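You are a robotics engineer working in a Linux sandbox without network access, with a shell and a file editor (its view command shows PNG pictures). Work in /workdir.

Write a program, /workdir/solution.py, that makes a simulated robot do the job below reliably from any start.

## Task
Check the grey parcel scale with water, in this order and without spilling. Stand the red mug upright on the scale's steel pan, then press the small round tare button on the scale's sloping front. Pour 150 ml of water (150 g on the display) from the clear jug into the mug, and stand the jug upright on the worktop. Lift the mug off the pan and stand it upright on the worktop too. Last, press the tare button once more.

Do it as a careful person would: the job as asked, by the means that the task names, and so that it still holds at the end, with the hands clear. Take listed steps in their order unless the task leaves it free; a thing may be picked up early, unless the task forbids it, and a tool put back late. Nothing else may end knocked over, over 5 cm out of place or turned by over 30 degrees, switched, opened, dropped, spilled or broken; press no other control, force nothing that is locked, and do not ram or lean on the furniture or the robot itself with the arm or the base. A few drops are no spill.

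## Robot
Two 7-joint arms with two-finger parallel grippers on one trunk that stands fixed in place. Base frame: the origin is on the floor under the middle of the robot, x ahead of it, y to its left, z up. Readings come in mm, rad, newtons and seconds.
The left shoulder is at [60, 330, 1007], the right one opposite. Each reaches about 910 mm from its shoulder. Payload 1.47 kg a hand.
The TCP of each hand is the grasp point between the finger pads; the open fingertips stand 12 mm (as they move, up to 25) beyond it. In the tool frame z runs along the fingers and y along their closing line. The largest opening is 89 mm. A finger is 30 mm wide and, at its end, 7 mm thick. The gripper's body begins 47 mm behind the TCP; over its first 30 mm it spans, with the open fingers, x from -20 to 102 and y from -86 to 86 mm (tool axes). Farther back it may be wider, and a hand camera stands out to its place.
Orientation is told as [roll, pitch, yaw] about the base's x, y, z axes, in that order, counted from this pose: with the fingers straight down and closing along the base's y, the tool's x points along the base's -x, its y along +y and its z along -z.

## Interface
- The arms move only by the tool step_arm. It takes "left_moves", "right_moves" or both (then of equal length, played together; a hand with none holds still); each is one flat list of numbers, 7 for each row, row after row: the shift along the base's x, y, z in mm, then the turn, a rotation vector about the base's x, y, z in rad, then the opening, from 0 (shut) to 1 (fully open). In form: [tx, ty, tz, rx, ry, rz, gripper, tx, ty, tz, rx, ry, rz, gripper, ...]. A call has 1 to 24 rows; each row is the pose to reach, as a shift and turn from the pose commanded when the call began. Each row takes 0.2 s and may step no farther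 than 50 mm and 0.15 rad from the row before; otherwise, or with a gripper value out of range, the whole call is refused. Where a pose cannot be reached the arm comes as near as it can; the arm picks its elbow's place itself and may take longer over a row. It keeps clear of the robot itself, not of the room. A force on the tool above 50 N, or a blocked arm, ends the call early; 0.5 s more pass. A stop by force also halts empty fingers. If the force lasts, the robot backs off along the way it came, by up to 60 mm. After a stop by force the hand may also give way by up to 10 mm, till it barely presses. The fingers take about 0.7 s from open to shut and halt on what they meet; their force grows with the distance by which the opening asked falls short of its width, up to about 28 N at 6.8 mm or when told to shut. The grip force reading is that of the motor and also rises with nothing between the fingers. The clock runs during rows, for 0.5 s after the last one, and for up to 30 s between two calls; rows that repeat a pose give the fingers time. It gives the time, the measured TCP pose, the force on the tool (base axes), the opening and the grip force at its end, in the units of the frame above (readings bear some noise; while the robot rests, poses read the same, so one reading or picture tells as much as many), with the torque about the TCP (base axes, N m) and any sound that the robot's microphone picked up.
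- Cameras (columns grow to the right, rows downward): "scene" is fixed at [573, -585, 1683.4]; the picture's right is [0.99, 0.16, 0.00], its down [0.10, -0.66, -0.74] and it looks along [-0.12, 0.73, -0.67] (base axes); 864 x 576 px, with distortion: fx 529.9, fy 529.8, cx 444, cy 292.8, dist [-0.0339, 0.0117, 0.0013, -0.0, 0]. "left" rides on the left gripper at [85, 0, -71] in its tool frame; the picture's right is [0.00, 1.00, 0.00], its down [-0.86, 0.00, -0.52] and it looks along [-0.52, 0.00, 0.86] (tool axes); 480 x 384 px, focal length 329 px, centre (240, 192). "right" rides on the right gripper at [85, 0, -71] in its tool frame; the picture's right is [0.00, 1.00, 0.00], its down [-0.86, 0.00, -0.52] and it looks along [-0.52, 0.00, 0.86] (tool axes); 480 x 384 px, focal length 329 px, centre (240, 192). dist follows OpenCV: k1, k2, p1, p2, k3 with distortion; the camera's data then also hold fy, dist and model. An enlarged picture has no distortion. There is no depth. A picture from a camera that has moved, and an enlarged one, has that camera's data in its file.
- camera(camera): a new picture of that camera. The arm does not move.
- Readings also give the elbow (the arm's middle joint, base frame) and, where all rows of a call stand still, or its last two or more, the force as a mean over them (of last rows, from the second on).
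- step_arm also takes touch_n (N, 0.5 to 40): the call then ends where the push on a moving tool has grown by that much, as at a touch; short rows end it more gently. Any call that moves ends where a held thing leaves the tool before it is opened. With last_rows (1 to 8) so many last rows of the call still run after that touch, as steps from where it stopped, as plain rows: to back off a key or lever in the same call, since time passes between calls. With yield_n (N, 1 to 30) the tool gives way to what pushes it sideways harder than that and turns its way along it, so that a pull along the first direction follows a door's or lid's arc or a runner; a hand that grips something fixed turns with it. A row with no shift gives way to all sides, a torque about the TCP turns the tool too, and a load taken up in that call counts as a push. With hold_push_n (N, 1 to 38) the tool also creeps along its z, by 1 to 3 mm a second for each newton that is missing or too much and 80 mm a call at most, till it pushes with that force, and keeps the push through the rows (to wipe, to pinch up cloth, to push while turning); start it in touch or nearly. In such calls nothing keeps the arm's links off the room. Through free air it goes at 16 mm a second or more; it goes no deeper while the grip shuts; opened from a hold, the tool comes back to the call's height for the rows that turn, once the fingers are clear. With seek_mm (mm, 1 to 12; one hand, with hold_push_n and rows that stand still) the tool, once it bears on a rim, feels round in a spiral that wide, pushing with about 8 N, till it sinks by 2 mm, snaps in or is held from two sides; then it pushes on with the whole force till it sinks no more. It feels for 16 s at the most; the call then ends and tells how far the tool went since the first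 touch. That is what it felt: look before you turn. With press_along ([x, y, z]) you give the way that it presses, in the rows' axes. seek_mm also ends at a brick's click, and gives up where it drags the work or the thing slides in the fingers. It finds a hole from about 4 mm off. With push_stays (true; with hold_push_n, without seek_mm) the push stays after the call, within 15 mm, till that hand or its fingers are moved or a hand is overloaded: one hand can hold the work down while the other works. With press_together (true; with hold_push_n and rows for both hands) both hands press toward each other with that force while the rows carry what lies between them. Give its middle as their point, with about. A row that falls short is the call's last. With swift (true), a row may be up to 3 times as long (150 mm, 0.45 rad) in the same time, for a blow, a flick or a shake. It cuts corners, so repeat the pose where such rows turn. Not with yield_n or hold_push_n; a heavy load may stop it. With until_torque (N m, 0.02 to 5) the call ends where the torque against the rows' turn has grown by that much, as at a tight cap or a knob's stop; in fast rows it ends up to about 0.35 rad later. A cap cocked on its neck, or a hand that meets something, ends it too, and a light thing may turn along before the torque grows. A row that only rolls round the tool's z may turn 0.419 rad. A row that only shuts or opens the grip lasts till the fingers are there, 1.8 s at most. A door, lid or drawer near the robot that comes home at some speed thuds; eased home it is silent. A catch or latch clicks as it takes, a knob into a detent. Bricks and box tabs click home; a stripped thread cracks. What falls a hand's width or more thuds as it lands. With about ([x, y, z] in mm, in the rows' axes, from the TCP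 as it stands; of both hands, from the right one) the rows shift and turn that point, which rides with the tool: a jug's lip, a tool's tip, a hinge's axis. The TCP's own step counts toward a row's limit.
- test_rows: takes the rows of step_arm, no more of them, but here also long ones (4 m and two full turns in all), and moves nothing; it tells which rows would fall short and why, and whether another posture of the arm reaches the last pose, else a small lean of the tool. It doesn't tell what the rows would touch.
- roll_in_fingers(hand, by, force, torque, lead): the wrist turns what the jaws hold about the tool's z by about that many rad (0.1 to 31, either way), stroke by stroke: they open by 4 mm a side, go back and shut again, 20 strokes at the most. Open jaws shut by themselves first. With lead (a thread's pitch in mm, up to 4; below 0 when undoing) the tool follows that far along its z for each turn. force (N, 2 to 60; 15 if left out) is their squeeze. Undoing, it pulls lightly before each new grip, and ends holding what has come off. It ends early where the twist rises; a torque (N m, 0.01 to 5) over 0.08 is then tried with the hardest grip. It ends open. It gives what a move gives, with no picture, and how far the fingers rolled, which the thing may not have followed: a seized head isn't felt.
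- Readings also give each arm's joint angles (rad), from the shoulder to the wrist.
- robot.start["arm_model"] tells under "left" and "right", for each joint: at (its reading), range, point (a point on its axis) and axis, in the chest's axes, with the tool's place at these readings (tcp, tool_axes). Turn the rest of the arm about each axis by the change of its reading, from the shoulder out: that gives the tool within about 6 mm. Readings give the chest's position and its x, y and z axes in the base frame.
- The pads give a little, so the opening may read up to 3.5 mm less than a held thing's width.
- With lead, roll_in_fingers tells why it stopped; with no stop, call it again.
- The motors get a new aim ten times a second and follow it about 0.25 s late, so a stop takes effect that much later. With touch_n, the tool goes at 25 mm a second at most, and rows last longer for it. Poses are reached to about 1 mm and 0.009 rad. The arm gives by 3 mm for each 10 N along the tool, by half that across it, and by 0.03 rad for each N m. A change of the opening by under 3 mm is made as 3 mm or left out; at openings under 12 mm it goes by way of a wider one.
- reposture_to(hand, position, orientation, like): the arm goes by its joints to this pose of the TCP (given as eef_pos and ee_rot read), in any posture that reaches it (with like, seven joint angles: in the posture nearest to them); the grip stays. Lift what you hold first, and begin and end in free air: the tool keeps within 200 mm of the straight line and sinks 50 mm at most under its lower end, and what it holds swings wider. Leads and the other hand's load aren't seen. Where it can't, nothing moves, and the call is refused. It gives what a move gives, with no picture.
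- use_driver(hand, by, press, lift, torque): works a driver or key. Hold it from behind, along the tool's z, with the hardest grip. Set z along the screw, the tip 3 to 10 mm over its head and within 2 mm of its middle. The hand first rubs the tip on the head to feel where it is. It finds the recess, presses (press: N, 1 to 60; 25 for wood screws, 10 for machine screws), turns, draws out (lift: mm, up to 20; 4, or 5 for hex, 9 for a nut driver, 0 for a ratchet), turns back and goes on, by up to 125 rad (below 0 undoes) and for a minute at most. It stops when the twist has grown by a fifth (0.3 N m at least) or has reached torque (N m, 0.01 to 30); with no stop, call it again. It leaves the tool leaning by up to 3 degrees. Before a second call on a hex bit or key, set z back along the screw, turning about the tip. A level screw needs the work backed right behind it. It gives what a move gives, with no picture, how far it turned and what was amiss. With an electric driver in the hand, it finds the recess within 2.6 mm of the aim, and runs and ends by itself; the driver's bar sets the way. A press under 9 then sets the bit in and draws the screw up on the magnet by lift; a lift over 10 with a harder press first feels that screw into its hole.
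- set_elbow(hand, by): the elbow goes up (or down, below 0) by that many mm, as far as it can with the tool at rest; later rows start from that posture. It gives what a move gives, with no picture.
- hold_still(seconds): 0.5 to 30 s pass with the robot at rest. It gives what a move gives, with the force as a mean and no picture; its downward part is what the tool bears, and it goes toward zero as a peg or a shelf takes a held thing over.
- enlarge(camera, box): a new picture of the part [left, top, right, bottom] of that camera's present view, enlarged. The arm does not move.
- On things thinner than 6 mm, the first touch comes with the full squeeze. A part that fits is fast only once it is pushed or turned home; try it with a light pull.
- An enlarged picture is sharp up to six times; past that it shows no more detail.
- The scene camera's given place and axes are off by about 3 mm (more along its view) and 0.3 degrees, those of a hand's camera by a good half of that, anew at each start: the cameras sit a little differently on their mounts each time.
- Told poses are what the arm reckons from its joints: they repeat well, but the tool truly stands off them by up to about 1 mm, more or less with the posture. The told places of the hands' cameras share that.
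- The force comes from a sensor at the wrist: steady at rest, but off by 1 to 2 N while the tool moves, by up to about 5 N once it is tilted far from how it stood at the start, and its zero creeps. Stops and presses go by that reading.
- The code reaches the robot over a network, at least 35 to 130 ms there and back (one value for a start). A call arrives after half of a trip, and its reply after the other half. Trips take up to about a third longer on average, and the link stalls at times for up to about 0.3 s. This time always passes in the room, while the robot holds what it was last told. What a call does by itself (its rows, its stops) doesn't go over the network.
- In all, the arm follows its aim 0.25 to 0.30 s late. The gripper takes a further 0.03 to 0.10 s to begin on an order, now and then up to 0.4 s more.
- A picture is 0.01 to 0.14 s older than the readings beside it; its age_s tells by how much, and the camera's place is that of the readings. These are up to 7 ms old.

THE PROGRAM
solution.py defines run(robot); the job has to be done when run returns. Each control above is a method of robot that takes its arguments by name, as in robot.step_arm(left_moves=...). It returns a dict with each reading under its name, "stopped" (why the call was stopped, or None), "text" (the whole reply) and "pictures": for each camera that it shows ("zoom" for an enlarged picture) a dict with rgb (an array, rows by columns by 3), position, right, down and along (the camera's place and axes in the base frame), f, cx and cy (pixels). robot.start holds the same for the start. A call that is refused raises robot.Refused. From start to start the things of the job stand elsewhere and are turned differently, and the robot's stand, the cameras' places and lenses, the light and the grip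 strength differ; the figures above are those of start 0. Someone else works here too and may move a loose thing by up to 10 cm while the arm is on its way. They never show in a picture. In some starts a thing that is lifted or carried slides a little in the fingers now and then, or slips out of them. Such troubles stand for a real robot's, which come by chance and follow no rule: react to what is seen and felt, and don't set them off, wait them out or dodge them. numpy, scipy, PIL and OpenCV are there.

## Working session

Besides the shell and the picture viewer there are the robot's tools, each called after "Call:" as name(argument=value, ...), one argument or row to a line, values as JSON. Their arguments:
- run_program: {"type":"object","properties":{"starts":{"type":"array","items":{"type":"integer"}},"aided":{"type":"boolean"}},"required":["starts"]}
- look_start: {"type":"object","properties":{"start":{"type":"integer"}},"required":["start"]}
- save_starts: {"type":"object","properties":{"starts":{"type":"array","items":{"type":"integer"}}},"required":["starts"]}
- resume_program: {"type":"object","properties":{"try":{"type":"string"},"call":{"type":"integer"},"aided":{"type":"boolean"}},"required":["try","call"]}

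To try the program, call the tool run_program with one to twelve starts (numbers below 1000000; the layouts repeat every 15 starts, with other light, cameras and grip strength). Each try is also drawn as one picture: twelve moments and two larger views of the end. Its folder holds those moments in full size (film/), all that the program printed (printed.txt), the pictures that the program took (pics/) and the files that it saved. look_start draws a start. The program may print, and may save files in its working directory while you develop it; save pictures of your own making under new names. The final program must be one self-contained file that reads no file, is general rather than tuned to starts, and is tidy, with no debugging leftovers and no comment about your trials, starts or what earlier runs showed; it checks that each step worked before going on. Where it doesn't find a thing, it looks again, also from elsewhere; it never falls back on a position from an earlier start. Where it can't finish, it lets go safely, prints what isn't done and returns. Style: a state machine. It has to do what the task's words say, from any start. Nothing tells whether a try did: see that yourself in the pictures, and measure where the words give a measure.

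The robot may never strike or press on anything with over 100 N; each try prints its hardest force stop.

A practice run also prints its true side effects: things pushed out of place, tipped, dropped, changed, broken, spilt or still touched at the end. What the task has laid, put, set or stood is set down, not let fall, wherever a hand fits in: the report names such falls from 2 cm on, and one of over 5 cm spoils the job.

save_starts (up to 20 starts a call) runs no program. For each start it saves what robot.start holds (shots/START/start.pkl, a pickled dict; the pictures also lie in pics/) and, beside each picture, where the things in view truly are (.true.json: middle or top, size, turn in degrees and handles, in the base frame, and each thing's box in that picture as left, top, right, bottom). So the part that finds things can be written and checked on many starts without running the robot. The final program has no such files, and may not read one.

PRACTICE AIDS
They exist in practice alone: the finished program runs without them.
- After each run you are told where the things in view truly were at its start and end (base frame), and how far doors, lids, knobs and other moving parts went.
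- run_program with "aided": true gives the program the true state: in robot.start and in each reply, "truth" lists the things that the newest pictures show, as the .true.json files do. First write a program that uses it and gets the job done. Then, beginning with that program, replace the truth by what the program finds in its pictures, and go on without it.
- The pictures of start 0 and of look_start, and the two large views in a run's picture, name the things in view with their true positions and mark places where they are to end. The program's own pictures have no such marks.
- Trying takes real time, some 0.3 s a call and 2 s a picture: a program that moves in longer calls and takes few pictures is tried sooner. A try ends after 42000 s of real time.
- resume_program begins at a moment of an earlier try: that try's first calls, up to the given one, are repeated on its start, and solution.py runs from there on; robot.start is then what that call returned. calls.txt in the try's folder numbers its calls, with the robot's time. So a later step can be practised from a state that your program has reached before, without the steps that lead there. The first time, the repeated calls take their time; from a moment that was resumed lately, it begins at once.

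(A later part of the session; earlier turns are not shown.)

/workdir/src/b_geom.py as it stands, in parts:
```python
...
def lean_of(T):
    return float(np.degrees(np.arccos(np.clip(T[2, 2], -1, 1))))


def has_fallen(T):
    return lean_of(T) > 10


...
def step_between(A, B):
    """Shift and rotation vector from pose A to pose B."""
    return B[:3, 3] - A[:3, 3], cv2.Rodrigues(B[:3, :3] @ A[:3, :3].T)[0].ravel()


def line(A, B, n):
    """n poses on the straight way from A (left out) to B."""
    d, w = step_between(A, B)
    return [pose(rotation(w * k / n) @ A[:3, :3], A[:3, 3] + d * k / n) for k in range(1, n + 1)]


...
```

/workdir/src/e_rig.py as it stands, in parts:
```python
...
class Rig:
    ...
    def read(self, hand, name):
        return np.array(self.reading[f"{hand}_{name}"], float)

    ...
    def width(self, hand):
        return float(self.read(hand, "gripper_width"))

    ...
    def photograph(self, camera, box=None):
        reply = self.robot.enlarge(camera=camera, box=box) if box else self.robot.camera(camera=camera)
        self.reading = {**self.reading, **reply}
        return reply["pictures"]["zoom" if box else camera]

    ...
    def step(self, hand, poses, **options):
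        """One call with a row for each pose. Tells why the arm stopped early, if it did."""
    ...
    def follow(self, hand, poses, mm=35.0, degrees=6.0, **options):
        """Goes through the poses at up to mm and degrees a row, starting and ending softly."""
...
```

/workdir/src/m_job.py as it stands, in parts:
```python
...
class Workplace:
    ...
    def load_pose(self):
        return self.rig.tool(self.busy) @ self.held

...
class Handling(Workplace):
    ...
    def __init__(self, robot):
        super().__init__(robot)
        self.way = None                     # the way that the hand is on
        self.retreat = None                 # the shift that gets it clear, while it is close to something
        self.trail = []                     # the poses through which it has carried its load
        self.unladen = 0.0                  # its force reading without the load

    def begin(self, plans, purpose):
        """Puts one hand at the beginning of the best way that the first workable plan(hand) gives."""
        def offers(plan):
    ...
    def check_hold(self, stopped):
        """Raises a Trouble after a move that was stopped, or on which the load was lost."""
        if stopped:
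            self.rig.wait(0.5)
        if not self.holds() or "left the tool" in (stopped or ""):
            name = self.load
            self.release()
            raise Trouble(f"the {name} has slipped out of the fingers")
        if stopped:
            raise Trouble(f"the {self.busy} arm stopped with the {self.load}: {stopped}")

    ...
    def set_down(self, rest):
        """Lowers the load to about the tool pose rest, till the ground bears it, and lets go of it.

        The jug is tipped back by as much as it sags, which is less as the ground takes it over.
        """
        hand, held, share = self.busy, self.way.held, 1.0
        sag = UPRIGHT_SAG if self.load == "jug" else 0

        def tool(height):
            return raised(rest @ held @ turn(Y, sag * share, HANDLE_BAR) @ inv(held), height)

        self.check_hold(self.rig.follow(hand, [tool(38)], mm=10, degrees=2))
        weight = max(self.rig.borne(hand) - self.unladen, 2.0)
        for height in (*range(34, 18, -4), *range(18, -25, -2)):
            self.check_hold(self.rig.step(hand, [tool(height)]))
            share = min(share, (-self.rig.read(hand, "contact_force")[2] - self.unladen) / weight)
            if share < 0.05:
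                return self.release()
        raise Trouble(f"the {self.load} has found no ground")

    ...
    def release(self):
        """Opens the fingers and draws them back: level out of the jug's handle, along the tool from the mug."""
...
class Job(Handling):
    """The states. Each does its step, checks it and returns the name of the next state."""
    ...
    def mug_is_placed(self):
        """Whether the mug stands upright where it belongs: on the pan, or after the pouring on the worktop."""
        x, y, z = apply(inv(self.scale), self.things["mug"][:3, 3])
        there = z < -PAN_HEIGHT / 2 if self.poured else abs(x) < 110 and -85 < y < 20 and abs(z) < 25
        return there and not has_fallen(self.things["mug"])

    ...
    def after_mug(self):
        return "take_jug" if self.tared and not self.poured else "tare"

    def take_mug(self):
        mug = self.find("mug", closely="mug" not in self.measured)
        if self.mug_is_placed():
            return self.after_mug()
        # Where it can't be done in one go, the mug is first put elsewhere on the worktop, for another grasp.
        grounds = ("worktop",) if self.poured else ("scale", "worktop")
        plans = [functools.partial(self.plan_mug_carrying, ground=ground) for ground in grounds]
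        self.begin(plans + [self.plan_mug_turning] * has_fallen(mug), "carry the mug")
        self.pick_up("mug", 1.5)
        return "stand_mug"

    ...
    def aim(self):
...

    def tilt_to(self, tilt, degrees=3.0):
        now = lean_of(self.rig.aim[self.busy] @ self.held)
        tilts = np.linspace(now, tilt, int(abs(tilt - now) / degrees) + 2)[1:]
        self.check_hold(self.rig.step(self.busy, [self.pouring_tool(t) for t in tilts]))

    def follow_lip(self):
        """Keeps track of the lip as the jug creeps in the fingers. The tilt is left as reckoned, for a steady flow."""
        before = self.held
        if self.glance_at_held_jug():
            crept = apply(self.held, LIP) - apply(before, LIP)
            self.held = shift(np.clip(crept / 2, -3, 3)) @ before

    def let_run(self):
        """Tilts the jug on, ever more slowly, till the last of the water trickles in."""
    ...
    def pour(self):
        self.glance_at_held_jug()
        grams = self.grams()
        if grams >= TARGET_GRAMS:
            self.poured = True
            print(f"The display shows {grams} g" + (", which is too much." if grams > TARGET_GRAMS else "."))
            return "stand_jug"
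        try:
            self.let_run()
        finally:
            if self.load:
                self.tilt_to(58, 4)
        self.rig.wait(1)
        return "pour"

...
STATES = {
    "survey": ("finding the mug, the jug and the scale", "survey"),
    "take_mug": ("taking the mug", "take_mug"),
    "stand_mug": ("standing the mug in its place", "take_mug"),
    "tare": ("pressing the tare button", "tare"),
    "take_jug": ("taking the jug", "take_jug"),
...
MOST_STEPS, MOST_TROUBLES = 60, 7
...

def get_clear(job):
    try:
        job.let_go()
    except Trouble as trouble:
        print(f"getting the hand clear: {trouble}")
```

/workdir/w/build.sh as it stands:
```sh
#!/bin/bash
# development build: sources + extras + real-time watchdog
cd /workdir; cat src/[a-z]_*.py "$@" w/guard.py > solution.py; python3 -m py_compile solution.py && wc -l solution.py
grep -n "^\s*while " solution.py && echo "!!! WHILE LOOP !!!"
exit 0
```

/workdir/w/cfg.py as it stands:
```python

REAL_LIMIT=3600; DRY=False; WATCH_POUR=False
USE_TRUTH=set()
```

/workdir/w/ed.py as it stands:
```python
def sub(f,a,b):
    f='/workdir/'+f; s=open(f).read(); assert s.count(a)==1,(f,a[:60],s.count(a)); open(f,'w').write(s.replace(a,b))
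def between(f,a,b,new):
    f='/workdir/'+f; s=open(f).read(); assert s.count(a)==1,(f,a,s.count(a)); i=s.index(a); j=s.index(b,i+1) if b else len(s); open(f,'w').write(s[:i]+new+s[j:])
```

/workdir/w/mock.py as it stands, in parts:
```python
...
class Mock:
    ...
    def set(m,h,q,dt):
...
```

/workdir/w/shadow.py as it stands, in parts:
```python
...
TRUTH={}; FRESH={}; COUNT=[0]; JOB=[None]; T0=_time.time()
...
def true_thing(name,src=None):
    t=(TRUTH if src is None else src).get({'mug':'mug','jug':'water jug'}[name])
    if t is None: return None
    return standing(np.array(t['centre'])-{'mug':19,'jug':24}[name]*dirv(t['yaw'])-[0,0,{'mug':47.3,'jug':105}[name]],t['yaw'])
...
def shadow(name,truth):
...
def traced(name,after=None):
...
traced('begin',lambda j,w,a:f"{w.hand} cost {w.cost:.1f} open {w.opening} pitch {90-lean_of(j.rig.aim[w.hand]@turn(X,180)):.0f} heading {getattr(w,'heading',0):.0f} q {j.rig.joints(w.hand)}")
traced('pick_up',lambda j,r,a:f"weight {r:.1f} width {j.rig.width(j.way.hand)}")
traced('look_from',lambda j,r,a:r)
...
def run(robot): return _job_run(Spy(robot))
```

View /workdir/runs/032_start306/film.png

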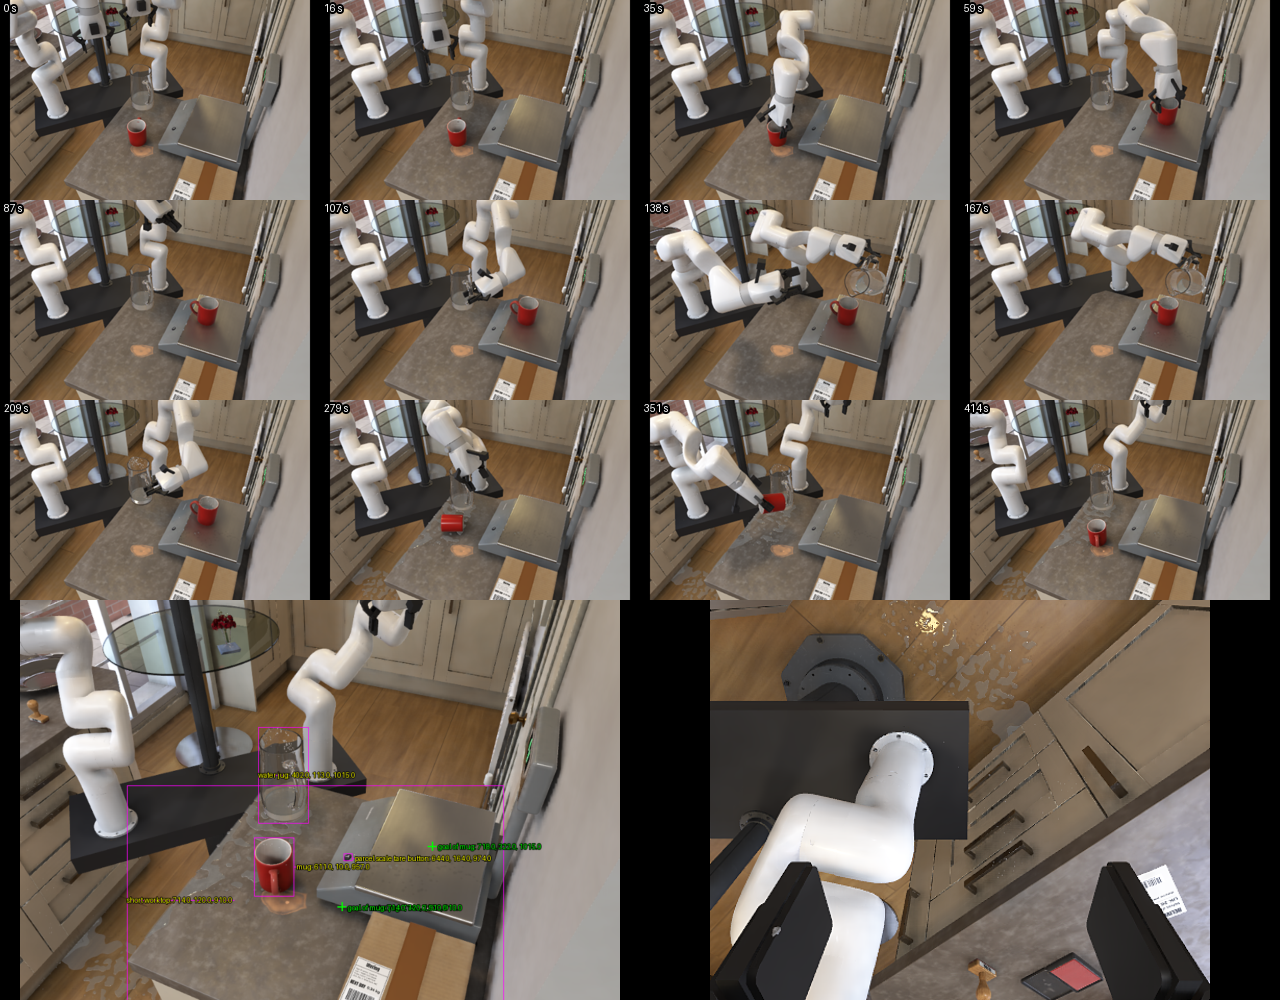

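```bash
cd /workdir && grep -l -i -E "slipped|left the tool" runs/*/printed.txt; for f in $(grep -l -i -E "slipped|left the tool" runs/*/printed.txt); do echo "== $f"; grep -n -i -B4 -A3 -E "left the tool" $f | cut -c1-170 | head -24; done; ls runs | wc -l; ls w
```

```text
runs/016_start8/printed.txt
runs/019_start11/printed.txt
runs/020_start11/printed.txt
runs/023_start8/printed.txt
runs/029_start216/printed.txt
runs/032_start306/printed.txt
== runs/016_start8/printed.txt
13-[  27.9|  41]    begin left cost 2.0 open 89 pitch 72 heading 134 q [ 0.5  0.3  0.1  1.4 -0.2  1.1  0.4] cpu 5
14-[  29.1|  43]   v9 find_mug ['left'] [607.1 -56.7 909.7] -154 0.0s
15-[  32.0|  46]   v10 find_mug ['left'] [607.1 -56.7 909.7] -154 0.0s
16-[  34.9|  50]   v11 find_mug ['left'] [607.1 -56.7 909.7] -154 0.0s
17:[  36.8|  56]   stop: stopped in row 6 (left hand): the held thing left the tool; the commanded pose is now the 
18:taking the mug: the left arm stopped: stopped in row 6 (left hand): the held thing left the tool; the commanded pose is now the measured one
19-[  39.7|  56]    release F [-0.2  0.5  0.9] unladen -0.3 dz 45.0
20-[  43.8|  63] == take_mug
21-[  43.8|  63]   v12 find_mug ['left'] [605.  -89.3 909.7] -142 0.0s
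== runs/019_start11/printed.txt
15-[  34.0|  48]   v10 find_mug ['left'] [379.  -80.  909.7] 0 0.0s
16-[  36.8|  51]   v11 find_mug ['left'] [379.  -80.  909.7] 0 0.0s
17-[  41.6|  57]    pick_up weight 3.1 width 78.8 cpu 0
18-[  41.6|  57] == stand_mug
19:[  41.6|  59]   stop: stopped in row 7 (left hand): the held thing left the tool; the commanded pose is now the 
20:standing the mug in its place: the left arm stopped: stopped in row 7 (left hand): the held thing left the tool; the commanded pose is now the measured one
21-[  48.6|  67]    lower 36.0 over rest, F [0.4 0.2 0.6] cpu 0
22-[  48.6|  67]    release F [0.4 0.2 0.6] unladen -0.5 dz 36.0
23-[  54.8|  76] == take_mug
== runs/020_start11/printed.txt
17-right_elbow: [-37.0, -423.1, 1272.0]
18-left joints allow a turn about the tool's z of: [4.014, -2.094]
19-chest position: [-0.1, -0.2, 1006.9]
20-chest axes: [[1.0, 0.0, 0.0], [0.0, 1.0, 0.0], [0.0, 0.0, 1.0]]
21:stopped in row 7 (left hand): the held thing left the tool; the commanded pose is now the measured one
22-0 43.4 [ 378.8  -79.3 1122.7] 19.1 3.6 [0.6 0.2 0.2] {'name': 'mug', 'centre': [301.0, -145.0, 962.0], 'size': [116.0, 78.0, 95.0], 'yaw': -58.0, 'tilt': 89, 'foot_top
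23-1 44.7 [ 378.7  -79.3 1122.5] 0.0 22.7 [ 0.5  0.5 -0.1] {'name': 'mug', 'centre': [333.0, -196.0, 941.0], 'size': [116.0, 78.0, 95.0], 'yaw': -57.0, 'tilt': 89, 'foot_
24-2 45.9 [ 378.7  -79.3 1122.5] 0.0 23.1 [0.2 0.4 0.5] {'name': 'mug', 'centre': [333.0, -196.0, 941.0], 'size': [116.0, 78.0, 95.0], 'yaw': -57.0, 'tilt': 89, 'foot_top
== runs/023_start8/printed.txt
25-[  55.4| 113]   v15 find_mug left [606.  -57.  911.5] -156 ERR [-1.3 -1.1  1.8] 1.0 deg 0.4s
26-[  58.6| 119]   v16 find_mug left [605.6 -57.2 908.1] -156 ERR [-1.6 -1.3 -1.6] 1.0 deg 0.2s
27-[  63.5| 127]    pick_up weight 2.4 width 78.4 cpu 1
28-[  63.5| 127] == stand_mug
29:[  63.5| 133]   stop: stopped in row 6 (left hand): the held thing left the tool; the commanded pose is now the 
30-[  66.7| 137]    release F [0.2 0.3 0.5] unladen -0.0 z 1021.9
31-standing the mug in its place: the mug has slipped out of the fingers
32-[  72.8| 150] == take_mug
== runs/029_start216/printed.txt
18-[  35.3|  70]   v11 find_mug left [595.   14.6 911.7] -208 0.4s
19-[  38.4|  75]   v12 find_mug left [594.3  14.4 908.5] -208 0.2s
20-[  43.4|  84]    pick_up weight 2.8 width 77.6 cpu 1
21-[  43.4|  84] == stand_mug
22:[  43.4|  87]   stop: stopped in row 5 (left hand): the held thing left the tool; the commanded pose is now the 
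23-[  46.2|  89]    release F [ 0.1  0.1 -0.3] unladen 0.1 z 1017.2
24-standing the mug in its place: the mug has slipped out of the fingers
25-[  52.2|  97] == take_mug
== runs/032_start306/printed.txt
73
a.png
b.png
bodies.pkl
build.sh
cfg.py
data.py
dev.py
e2.py
e3.py
e4.py
e5.py
e6.py
e7.py
e8.py
ed.py
explore.py
explore2.py
final.py
glyphs.txt
guard.py
lib0.py
lib1.py
mk.py
mock.py
mockall.sh
mont.py
mp.py
resume_head.py
seq.sh
shadow.py
show.py
solution_final_031.py
t_balls.py
t_fb.py
t_fh.py
t_fj.py
t_fj2.py
t_fj3.py
t_fj4.py
t_fm.py
t_fm2.py
t_fs.py
t_hang.py
t_jug.py
t_lie.py
t_mug.py
t_ocr.py
t_ocr2.py
t_plan.py
t_press.py
t_reg.py
t_relay.py
t_x.py
t_y.py
tools.py
vs.py
```

```bash
cd /workdir && cp -r src src_bak_032 && cat w/ed.py && grep -h "pick_up weight" runs/029_*/printed.txt runs/030_*/printed.txt | awk '{for(i=1;i<=NF;i++) if($i=="weight" && $(i+1)>8) printf "%d ", $(i+1)/9.81e-3-890}'; echo; cat w/mock.py | head -120; cat w/mockall.sh w/guard.py
```

```text
def sub(f,a,b):
    f='/workdir/'+f; s=open(f).read(); assert s.count(a)==1,(f,a[:60],s.count(a)); open(f,'w').write(s.replace(a,b))
def between(f,a,b,new):
    f='/workdir/'+f; s=open(f).read(); assert s.count(a)==1,(f,a,s.count(a)); i=s.index(a); j=s.index(b,i+1) if b else len(s); open(f,'w').write(s[:i]+new+s[j:])
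312 353 384 323 414 384 302 312 312 384 312 292 
# kinematic stand-in for the robot: checks that a build runs to its end before it goes to the simulator
import sys,pickle,json,numpy as np,time,types
sys.path.insert(0,'/workdir/w'); from tools import true,dirv
ns={}; exec(compile(open(sys.argv[2] if len(sys.argv)>2 else '/workdir/solution.py').read(),'solution.py','exec'),ns); N=types.SimpleNamespace(**ns)
ns['pickle']=types.SimpleNamespace(dump=lambda *a:0); ns['pack']=lambda v:0; ns['open']=lambda *a:0
ns['USE_TRUTH']={'find_mug','find_jug','find_scale','find_button','find_held_jug'}
s=int(sys.argv[1]); st=pickle.load(open(f'/workdir/shots/{s}/start.pkl','rb')); T=true(s)
Rot=N.Rotation; FD=N.FINGERS_DOWN
class Mock:
    class Refused(Exception): pass
    def __init__(m):
        m.start=st; m.r=dict(st,stopped=None,text=''); m.arms={h:N.Arm(st,h) for h in N.HANDS}; m.held=None; m.tare=0; m.water=0; m.onset=75; m.gap=(999,0)
        p=T['parcel scale pan']; m.S=N.standing([*p['top'][:2],1015],p['yaw'])
        m.P={n:N.standing(np.array(T[k]['centre'])-o*dirv(T[k]['yaw'])-[0,0,z],T[k]['yaw']) for n,k,o,z in(('mug','mug',19,47.3),('jug','water jug',24,105))}
        st['truth']=m.truth()
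    def truth(m):
        d=lambda k,P,c,h:dict(name=k,centre=N.apply(P,c),yaw=N.bearing(P[:3,0]),tilt=N.lean_of(P),handles=[N.apply(P,h)])
        return [d('mug',m.P['mug'],[19,0,47.3],[54,0,55]),d('water jug',m.P['jug'],[24,0,105],[104.5,0,134]),dict(name='parcel scale pan',top=m.S[:3,3],yaw=N.heading_of(m.S)),dict(name='parcel scale tare button',handles=[N.apply(m.S,N.BUTTON)])]
    def gross(m): return (300+m.water)*(abs(m.P['mug'][2,3]-1015)<8)
    def set(m,h,q,dt):
        P=m.arms[h].forward(q)[0][0]; m.r['time']+=dt
        m.r[h+'_joint angles']=list(np.ravel(q)); m.r[h+'_eef_pos']=list(P[:3,3]); m.r[h+'_ee_rot']=list(Rot.from_matrix(P[:3,:3]@FD).as_euler('xyz')); F=0
        if m.held and m.held[0]==h:
            n=m.held[1]; m.P[n]=P@m.held[2]; l=N.apply(N.inv(m.S),m.P[n][:3,3]); ground=1015 if abs(l[0])<150 and abs(l[1])<112 else 910
            F=-{'mug':3,'jug':12}[n]+3*max(0,ground-N.apply(m.P[n],N.circle(45,0,12))[:,2].min())
        elif m.r[h+'_gripper_width']<1:
            d=N.apply(N.inv(m.S),N.apply(P,[0,0,25]))-N.BUTTON
            if np.linalg.norm(d)<25: F=max(0,-3*(d@N.SLOPE))
        m.r[h+'_contact_force']=[0,0,F]; m.flow(dt); return P,F
    def flow(m,dt):
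        for _ in range(10): m.water+=dt/10*0.05*max(0,29*(N.lean_of(m.P['jug'])-m.onset)-m.water)**1.5
    def fresh(m): m.r=dict(m.r,stopped=None,text='')
    def reposture_to(m,hand,position,orientation,like): m.fresh(); m.set(hand,np.array(like),2); return m.r
    def hold_still(m,seconds): m.fresh(); m.r['time']+=seconds+.5; m.flow(seconds+.5); return m.r
    def camera(m,camera):
        p=dict(st['pictures'][camera]); m.flow(.1)
        if camera!='scene': C=m.arms[camera].forward(np.array(m.r[camera+'_joint angles']))[0][0]@N.CAMERA_MOUNT; p.update(position=C[:3,3],right=C[:3,0],down=C[:3,1],along=C[:3,2])
        m.r['time']+=.1
        return dict(stopped=None,text='',pictures={camera:p,'zoom':p},truth=m.truth())
    def enlarge(m,camera,box): return m.camera(camera)
    def step_arm(m,touch_n=50,**k):
        m.fresh()
        for h in N.HANDS:
            if h+'_moves' in k:
                q=np.array([m.r[h+'_joint angles']]); P0=m.arms[h].forward(q)[0][0]; rows=np.reshape(k[h+'_moves'],(-1,7)); assert len(rows)<=24; F0=m.r[h+'_contact_force'][2]
                d=np.diff(np.vstack([np.zeros(7),rows]),axis=0); assert np.linalg.norm(d[:,:3],axis=1).max()<=50 and np.linalg.norm(d[:,3:6],axis=1).max()<=.155,d
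                for r in rows:
                    q,miss=m.arms[h].solve(N.pose(N.rotation(r[3:6])@P0[:3,:3],P0[:3,3]+r[:3]),q,6); P,F=m.set(h,q,.2)
                    if miss[0]>3: m.r['text']='out of reach'; break
                    if F-F0>touch_n:
                        m.r['stopped']='touch'
                        if not m.held: m.tare=m.gross(); m.r['text']='heard: click'
                        break
                m.r['time']+=.5; m.flow(.5)
                if r[6]>0: m.r[h+'_gripper_width']=89*r[6]; m.held=None if m.held and m.held[0]==h else m.held
                elif not m.held:
                    w=0
                    for n,c,rad,wd in(('mug',[0,0,80],48,78),('jug',N.HANDLE_BAR,10,17)):
                        dd=np.linalg.norm(N.apply(m.P[n],c)-P[:3,3])
                        if dd<rad: m.held=(h,n,N.inv(P)@m.P[n]); w=4 if n=='mug' and dd>25 else wd
                    m.r[h+'_gripper_width']=w
        return m.r
ns['fit_scale']=lambda v,S,k:N.Fit(M.S,1,1)
M=Mock(); M.r['left_wrist_torque']=M.r['right_wrist_torque']=[0,0,0]; ns['_read']=lambda v,S:int(5*round((M.gross()-M.tare)/5))
t=time.time(); ns['run'](M); print('mock ended after %.0f s, robot time %.0f'%(time.time()-t,M.r['time']))
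#!/bin/bash
cd /tmp/mock; cp /workdir/solution.py s.py
for s in ${@:-$(seq 0 14)}; do echo $s; done | OMP_NUM_THREADS=1 xargs -P2 -I{} sh -c 'timeout 200 python3 /workdir/w/mock.py {} s.py > m{}.txt 2>&1'
for s in ${@:-$(seq 0 14)}; do echo "$s: rep $(grep -c reposture m$s.txt) look $(grep look_from m$s.txt | sed 's/.*look_from \(.\).*/\1/' | tr -d '\n') | $(grep begin m$s.txt | head -5| sed 's/.*begin \(.\)[a-z]* cost \([0-9.]*\) open \([0-9]*\) pitch \([-0-9]*\).*/\1\2o\3p\4/' | tr '\n' ' ') | $(grep -v '^\[' m$s.txt | sed 's/The scale is checked./OK/;s/mock ended after//' | uniq | tail -5 | cut -c1-110 | tr '\n' ';')"; done


import faulthandler as _fh, signal as _sg, sys as _sys
_inner_run = run
def run(robot):
    limit = globals().get('REAL_LIMIT', 1200)
    try: _fh.dump_traceback_later(limit + 60, exit=True, file=_sys.__stderr__)
    except Exception as e: print('no faulthandler', e)
    def ring(*a): raise SystemExit('WATCHDOG')
    try: _sg.signal(_sg.SIGALRM, ring); _sg.alarm(limit)
    except Exception as e: print('no alarm', e)
    try: return _inner_run(robot)
    finally:
        try: _sg.alarm(0); _fh.cancel_dump_traceback_later()
        except Exception: pass
```

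```bash
cd /workdir && python3 - <<'E'
import sys; sys.path.insert(0,'w')
from ed import *
f='src/m_job.py'
sub(f,"            self.check_hold(self.rig.step(hand, [tool(height)]))\n","            self.check_hold(self.rig.follow(hand, [tool(height)]))\n")
sub(f,"""        self.unladen = 0.0                  # its force reading without the load
""","""        self.unladen = 0.0                  # its force reading without the load
        self.filled = {"jug"}               # the things that have water in them
        self.upset = set()                  # those of them that have fallen
""")
sub(f,"""            name = self.load
            self.release()
""","""            name = self.load
            self.upset |= self.filled & {name}
            self.release()
""")
sub(f,"""        if self.mug_is_placed():
            return self.after_mug()
        # Where""","""        if self.mug_is_placed():
            return self.after_mug()
        if has_fallen(mug):
            self.upset |= self.filled & {"mug"}
        # Where""")
sub(f,"""        try:
            self.let_run()
""","""        self.filled.add("mug")
        try:
            self.let_run()
""")
between(f,"def run(robot):","def get_clear",'''def run(robot):
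    job, state, troubles = Job(robot), "survey", collections.Counter()
    for _ in range(MOST_STEPS):
        try:
            state = getattr(job, state)()
        except Trouble as trouble:
            print(f"{STATES[state][0]}: {trouble}")
            troubles[state] += 1
            if troubles[state] >= MOST_TROUBLES:
                break
            state = STATES[state][1]
            get_clear(job)
        if state == "done":
            break
    get_clear(job)
    for name in sorted(job.upset):
        print(f"Not done: working without a spill. The {name} fell with water in it.")
    if state != "done":
        print(f"Not done: {STATES[state][0]}, and the steps after it.")
    elif not job.upset:
        print("The scale is checked.")


''')
E
grep -n "rig.step(" src/*.py; w/build.sh w/cfg.py w/shadow.py; mkdir -p /tmp/mock; timeout 560 w/mockall.sh 1 6 10 11
```

```text
src/m_job.py:567:        self.check_hold(self.rig.step(self.busy, [self.pouring_tool(t) for t in tilts]))
2141 solution.py
1: rep 3 look rrr | l2.1o89p72 l1.8o0p73 l3.6o44p14 l2.6o89p72 l1.8o0p73  | The display shows 150 g.;OK; 16 s, robot time 225;
6: rep 5 look llllrl | l1.5o89p72 l0.6o0p59 l3.4o44p23 l1.7o89p72 l0.9o0p59  | The display shows 150 g.;OK; 19 s, robot time 229;
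10: rep 5 look rrr | l1.4o89p60 l0.5o0p59 l3.3o44p32 l1.4o89p60 l0.5o0p59  | The display shows 150 g.;OK; 18 s, robot time 215;
11: rep 0 look rlllll | l1.4o89p60 l1.6o0p67 r1.8o44p4 l1.4o89p60 l1.6o0p67  | The display shows 150 g.;OK; 21 s, robot time 226;
```

```bash
cd /workdir && grep -n -A5 "^def line" src/*.py && python3 - <<'E'
import sys; sys.path.insert(0,'w')
from ed import *
f='src/m_job.py'
between(f,"    def tilt_to(","    def follow_lip",'''    def tilt_to(self, tilt, degrees=3.0):
        """Tilts the jug by up to degrees a row. The first rows also make up for a slide in the fingers."""
        here = self.rig.aim[self.busy]
        now = lean_of(here @ self.held)
        first, *rest = map(self.pouring_tool, np.linspace(now, tilt, int(abs(tilt - now) / degrees) + 2)[1:])
        rows = int(np.degrees(norm(step_between(here, first)[1])) / (degrees + 2)) + 1
        self.check_hold(self.rig.step(self.busy, line(here, first, rows) + rest))

''')
sub('w/shadow.py','''traced('pick_up',lambda j,r,a:f"weight {r:.1f} width {j.rig.width(j.way.hand)}")''','''def _picked(j,r,a):
    m=f"weight {r:.1f} width {j.rig.width(j.way.hand)} squeeze {j.rig.read(j.way.hand,'finger_force')} M {j.rig.read(j.way.hand,'wrist_torque')*1000}"
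    if TRUTH and j.load=='mug':
        j.rig.photograph(j.way.hand)
        if 'mug' in FRESH: m+=f" in hand off by {true_thing('mug')[:3,3]-j.load_pose()[:3,3]} tilt {FRESH['mug']['tilt']}"
    return m
traced('pick_up',_picked)''')
E
echo "REAL_LIMIT=9000; DRY=False; WATCH_POUR=False
USE_TRUTH=set()" > w/cfg.py; sed -i '1i\\' w/cfg.py; w/build.sh w/cfg.py w/shadow.py; timeout 560 w/mockall.sh 1 6 10 11
```

```text
src/b_geom.py:83:def line(A, B, n):
src/b_geom.py-84-    """n poses on the straight way from A (left out) to B."""
src/b_geom.py-85-    d, w = step_between(A, B)
src/b_geom.py-86-    return [pose(rotation(w * k / n) @ A[:3, :3], A[:3, 3] + d * k / n) for k in range(1, n + 1)]
src/b_geom.py-87-
src/b_geom.py-88-
2150 solution.py
1: rep 3 look rrr | l2.1o89p72 l1.8o0p73 l3.6o44p14 l2.6o89p72 l1.8o0p73  | The display shows 150 g.;OK; 16 s, robot time 226;
6: rep 5 look llllrl | l1.5o89p72 l0.6o0p59 l3.4o44p23 l1.7o89p72 l0.9o0p59  | The display shows 150 g.;OK; 18 s, robot time 229;
10: rep 5 look rrr | l1.4o89p60 l0.5o0p59 l3.3o44p32 l1.4o89p60 l0.5o0p59  | The display shows 150 g.;OK; 18 s, robot time 215;
11: rep 0 look rlllll | l1.4o89p60 l1.6o0p67 r1.8o44p4 l1.4o89p60 l1.6o0p67  | The display shows 150 g.;OK; 21 s, robot time 226;
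```

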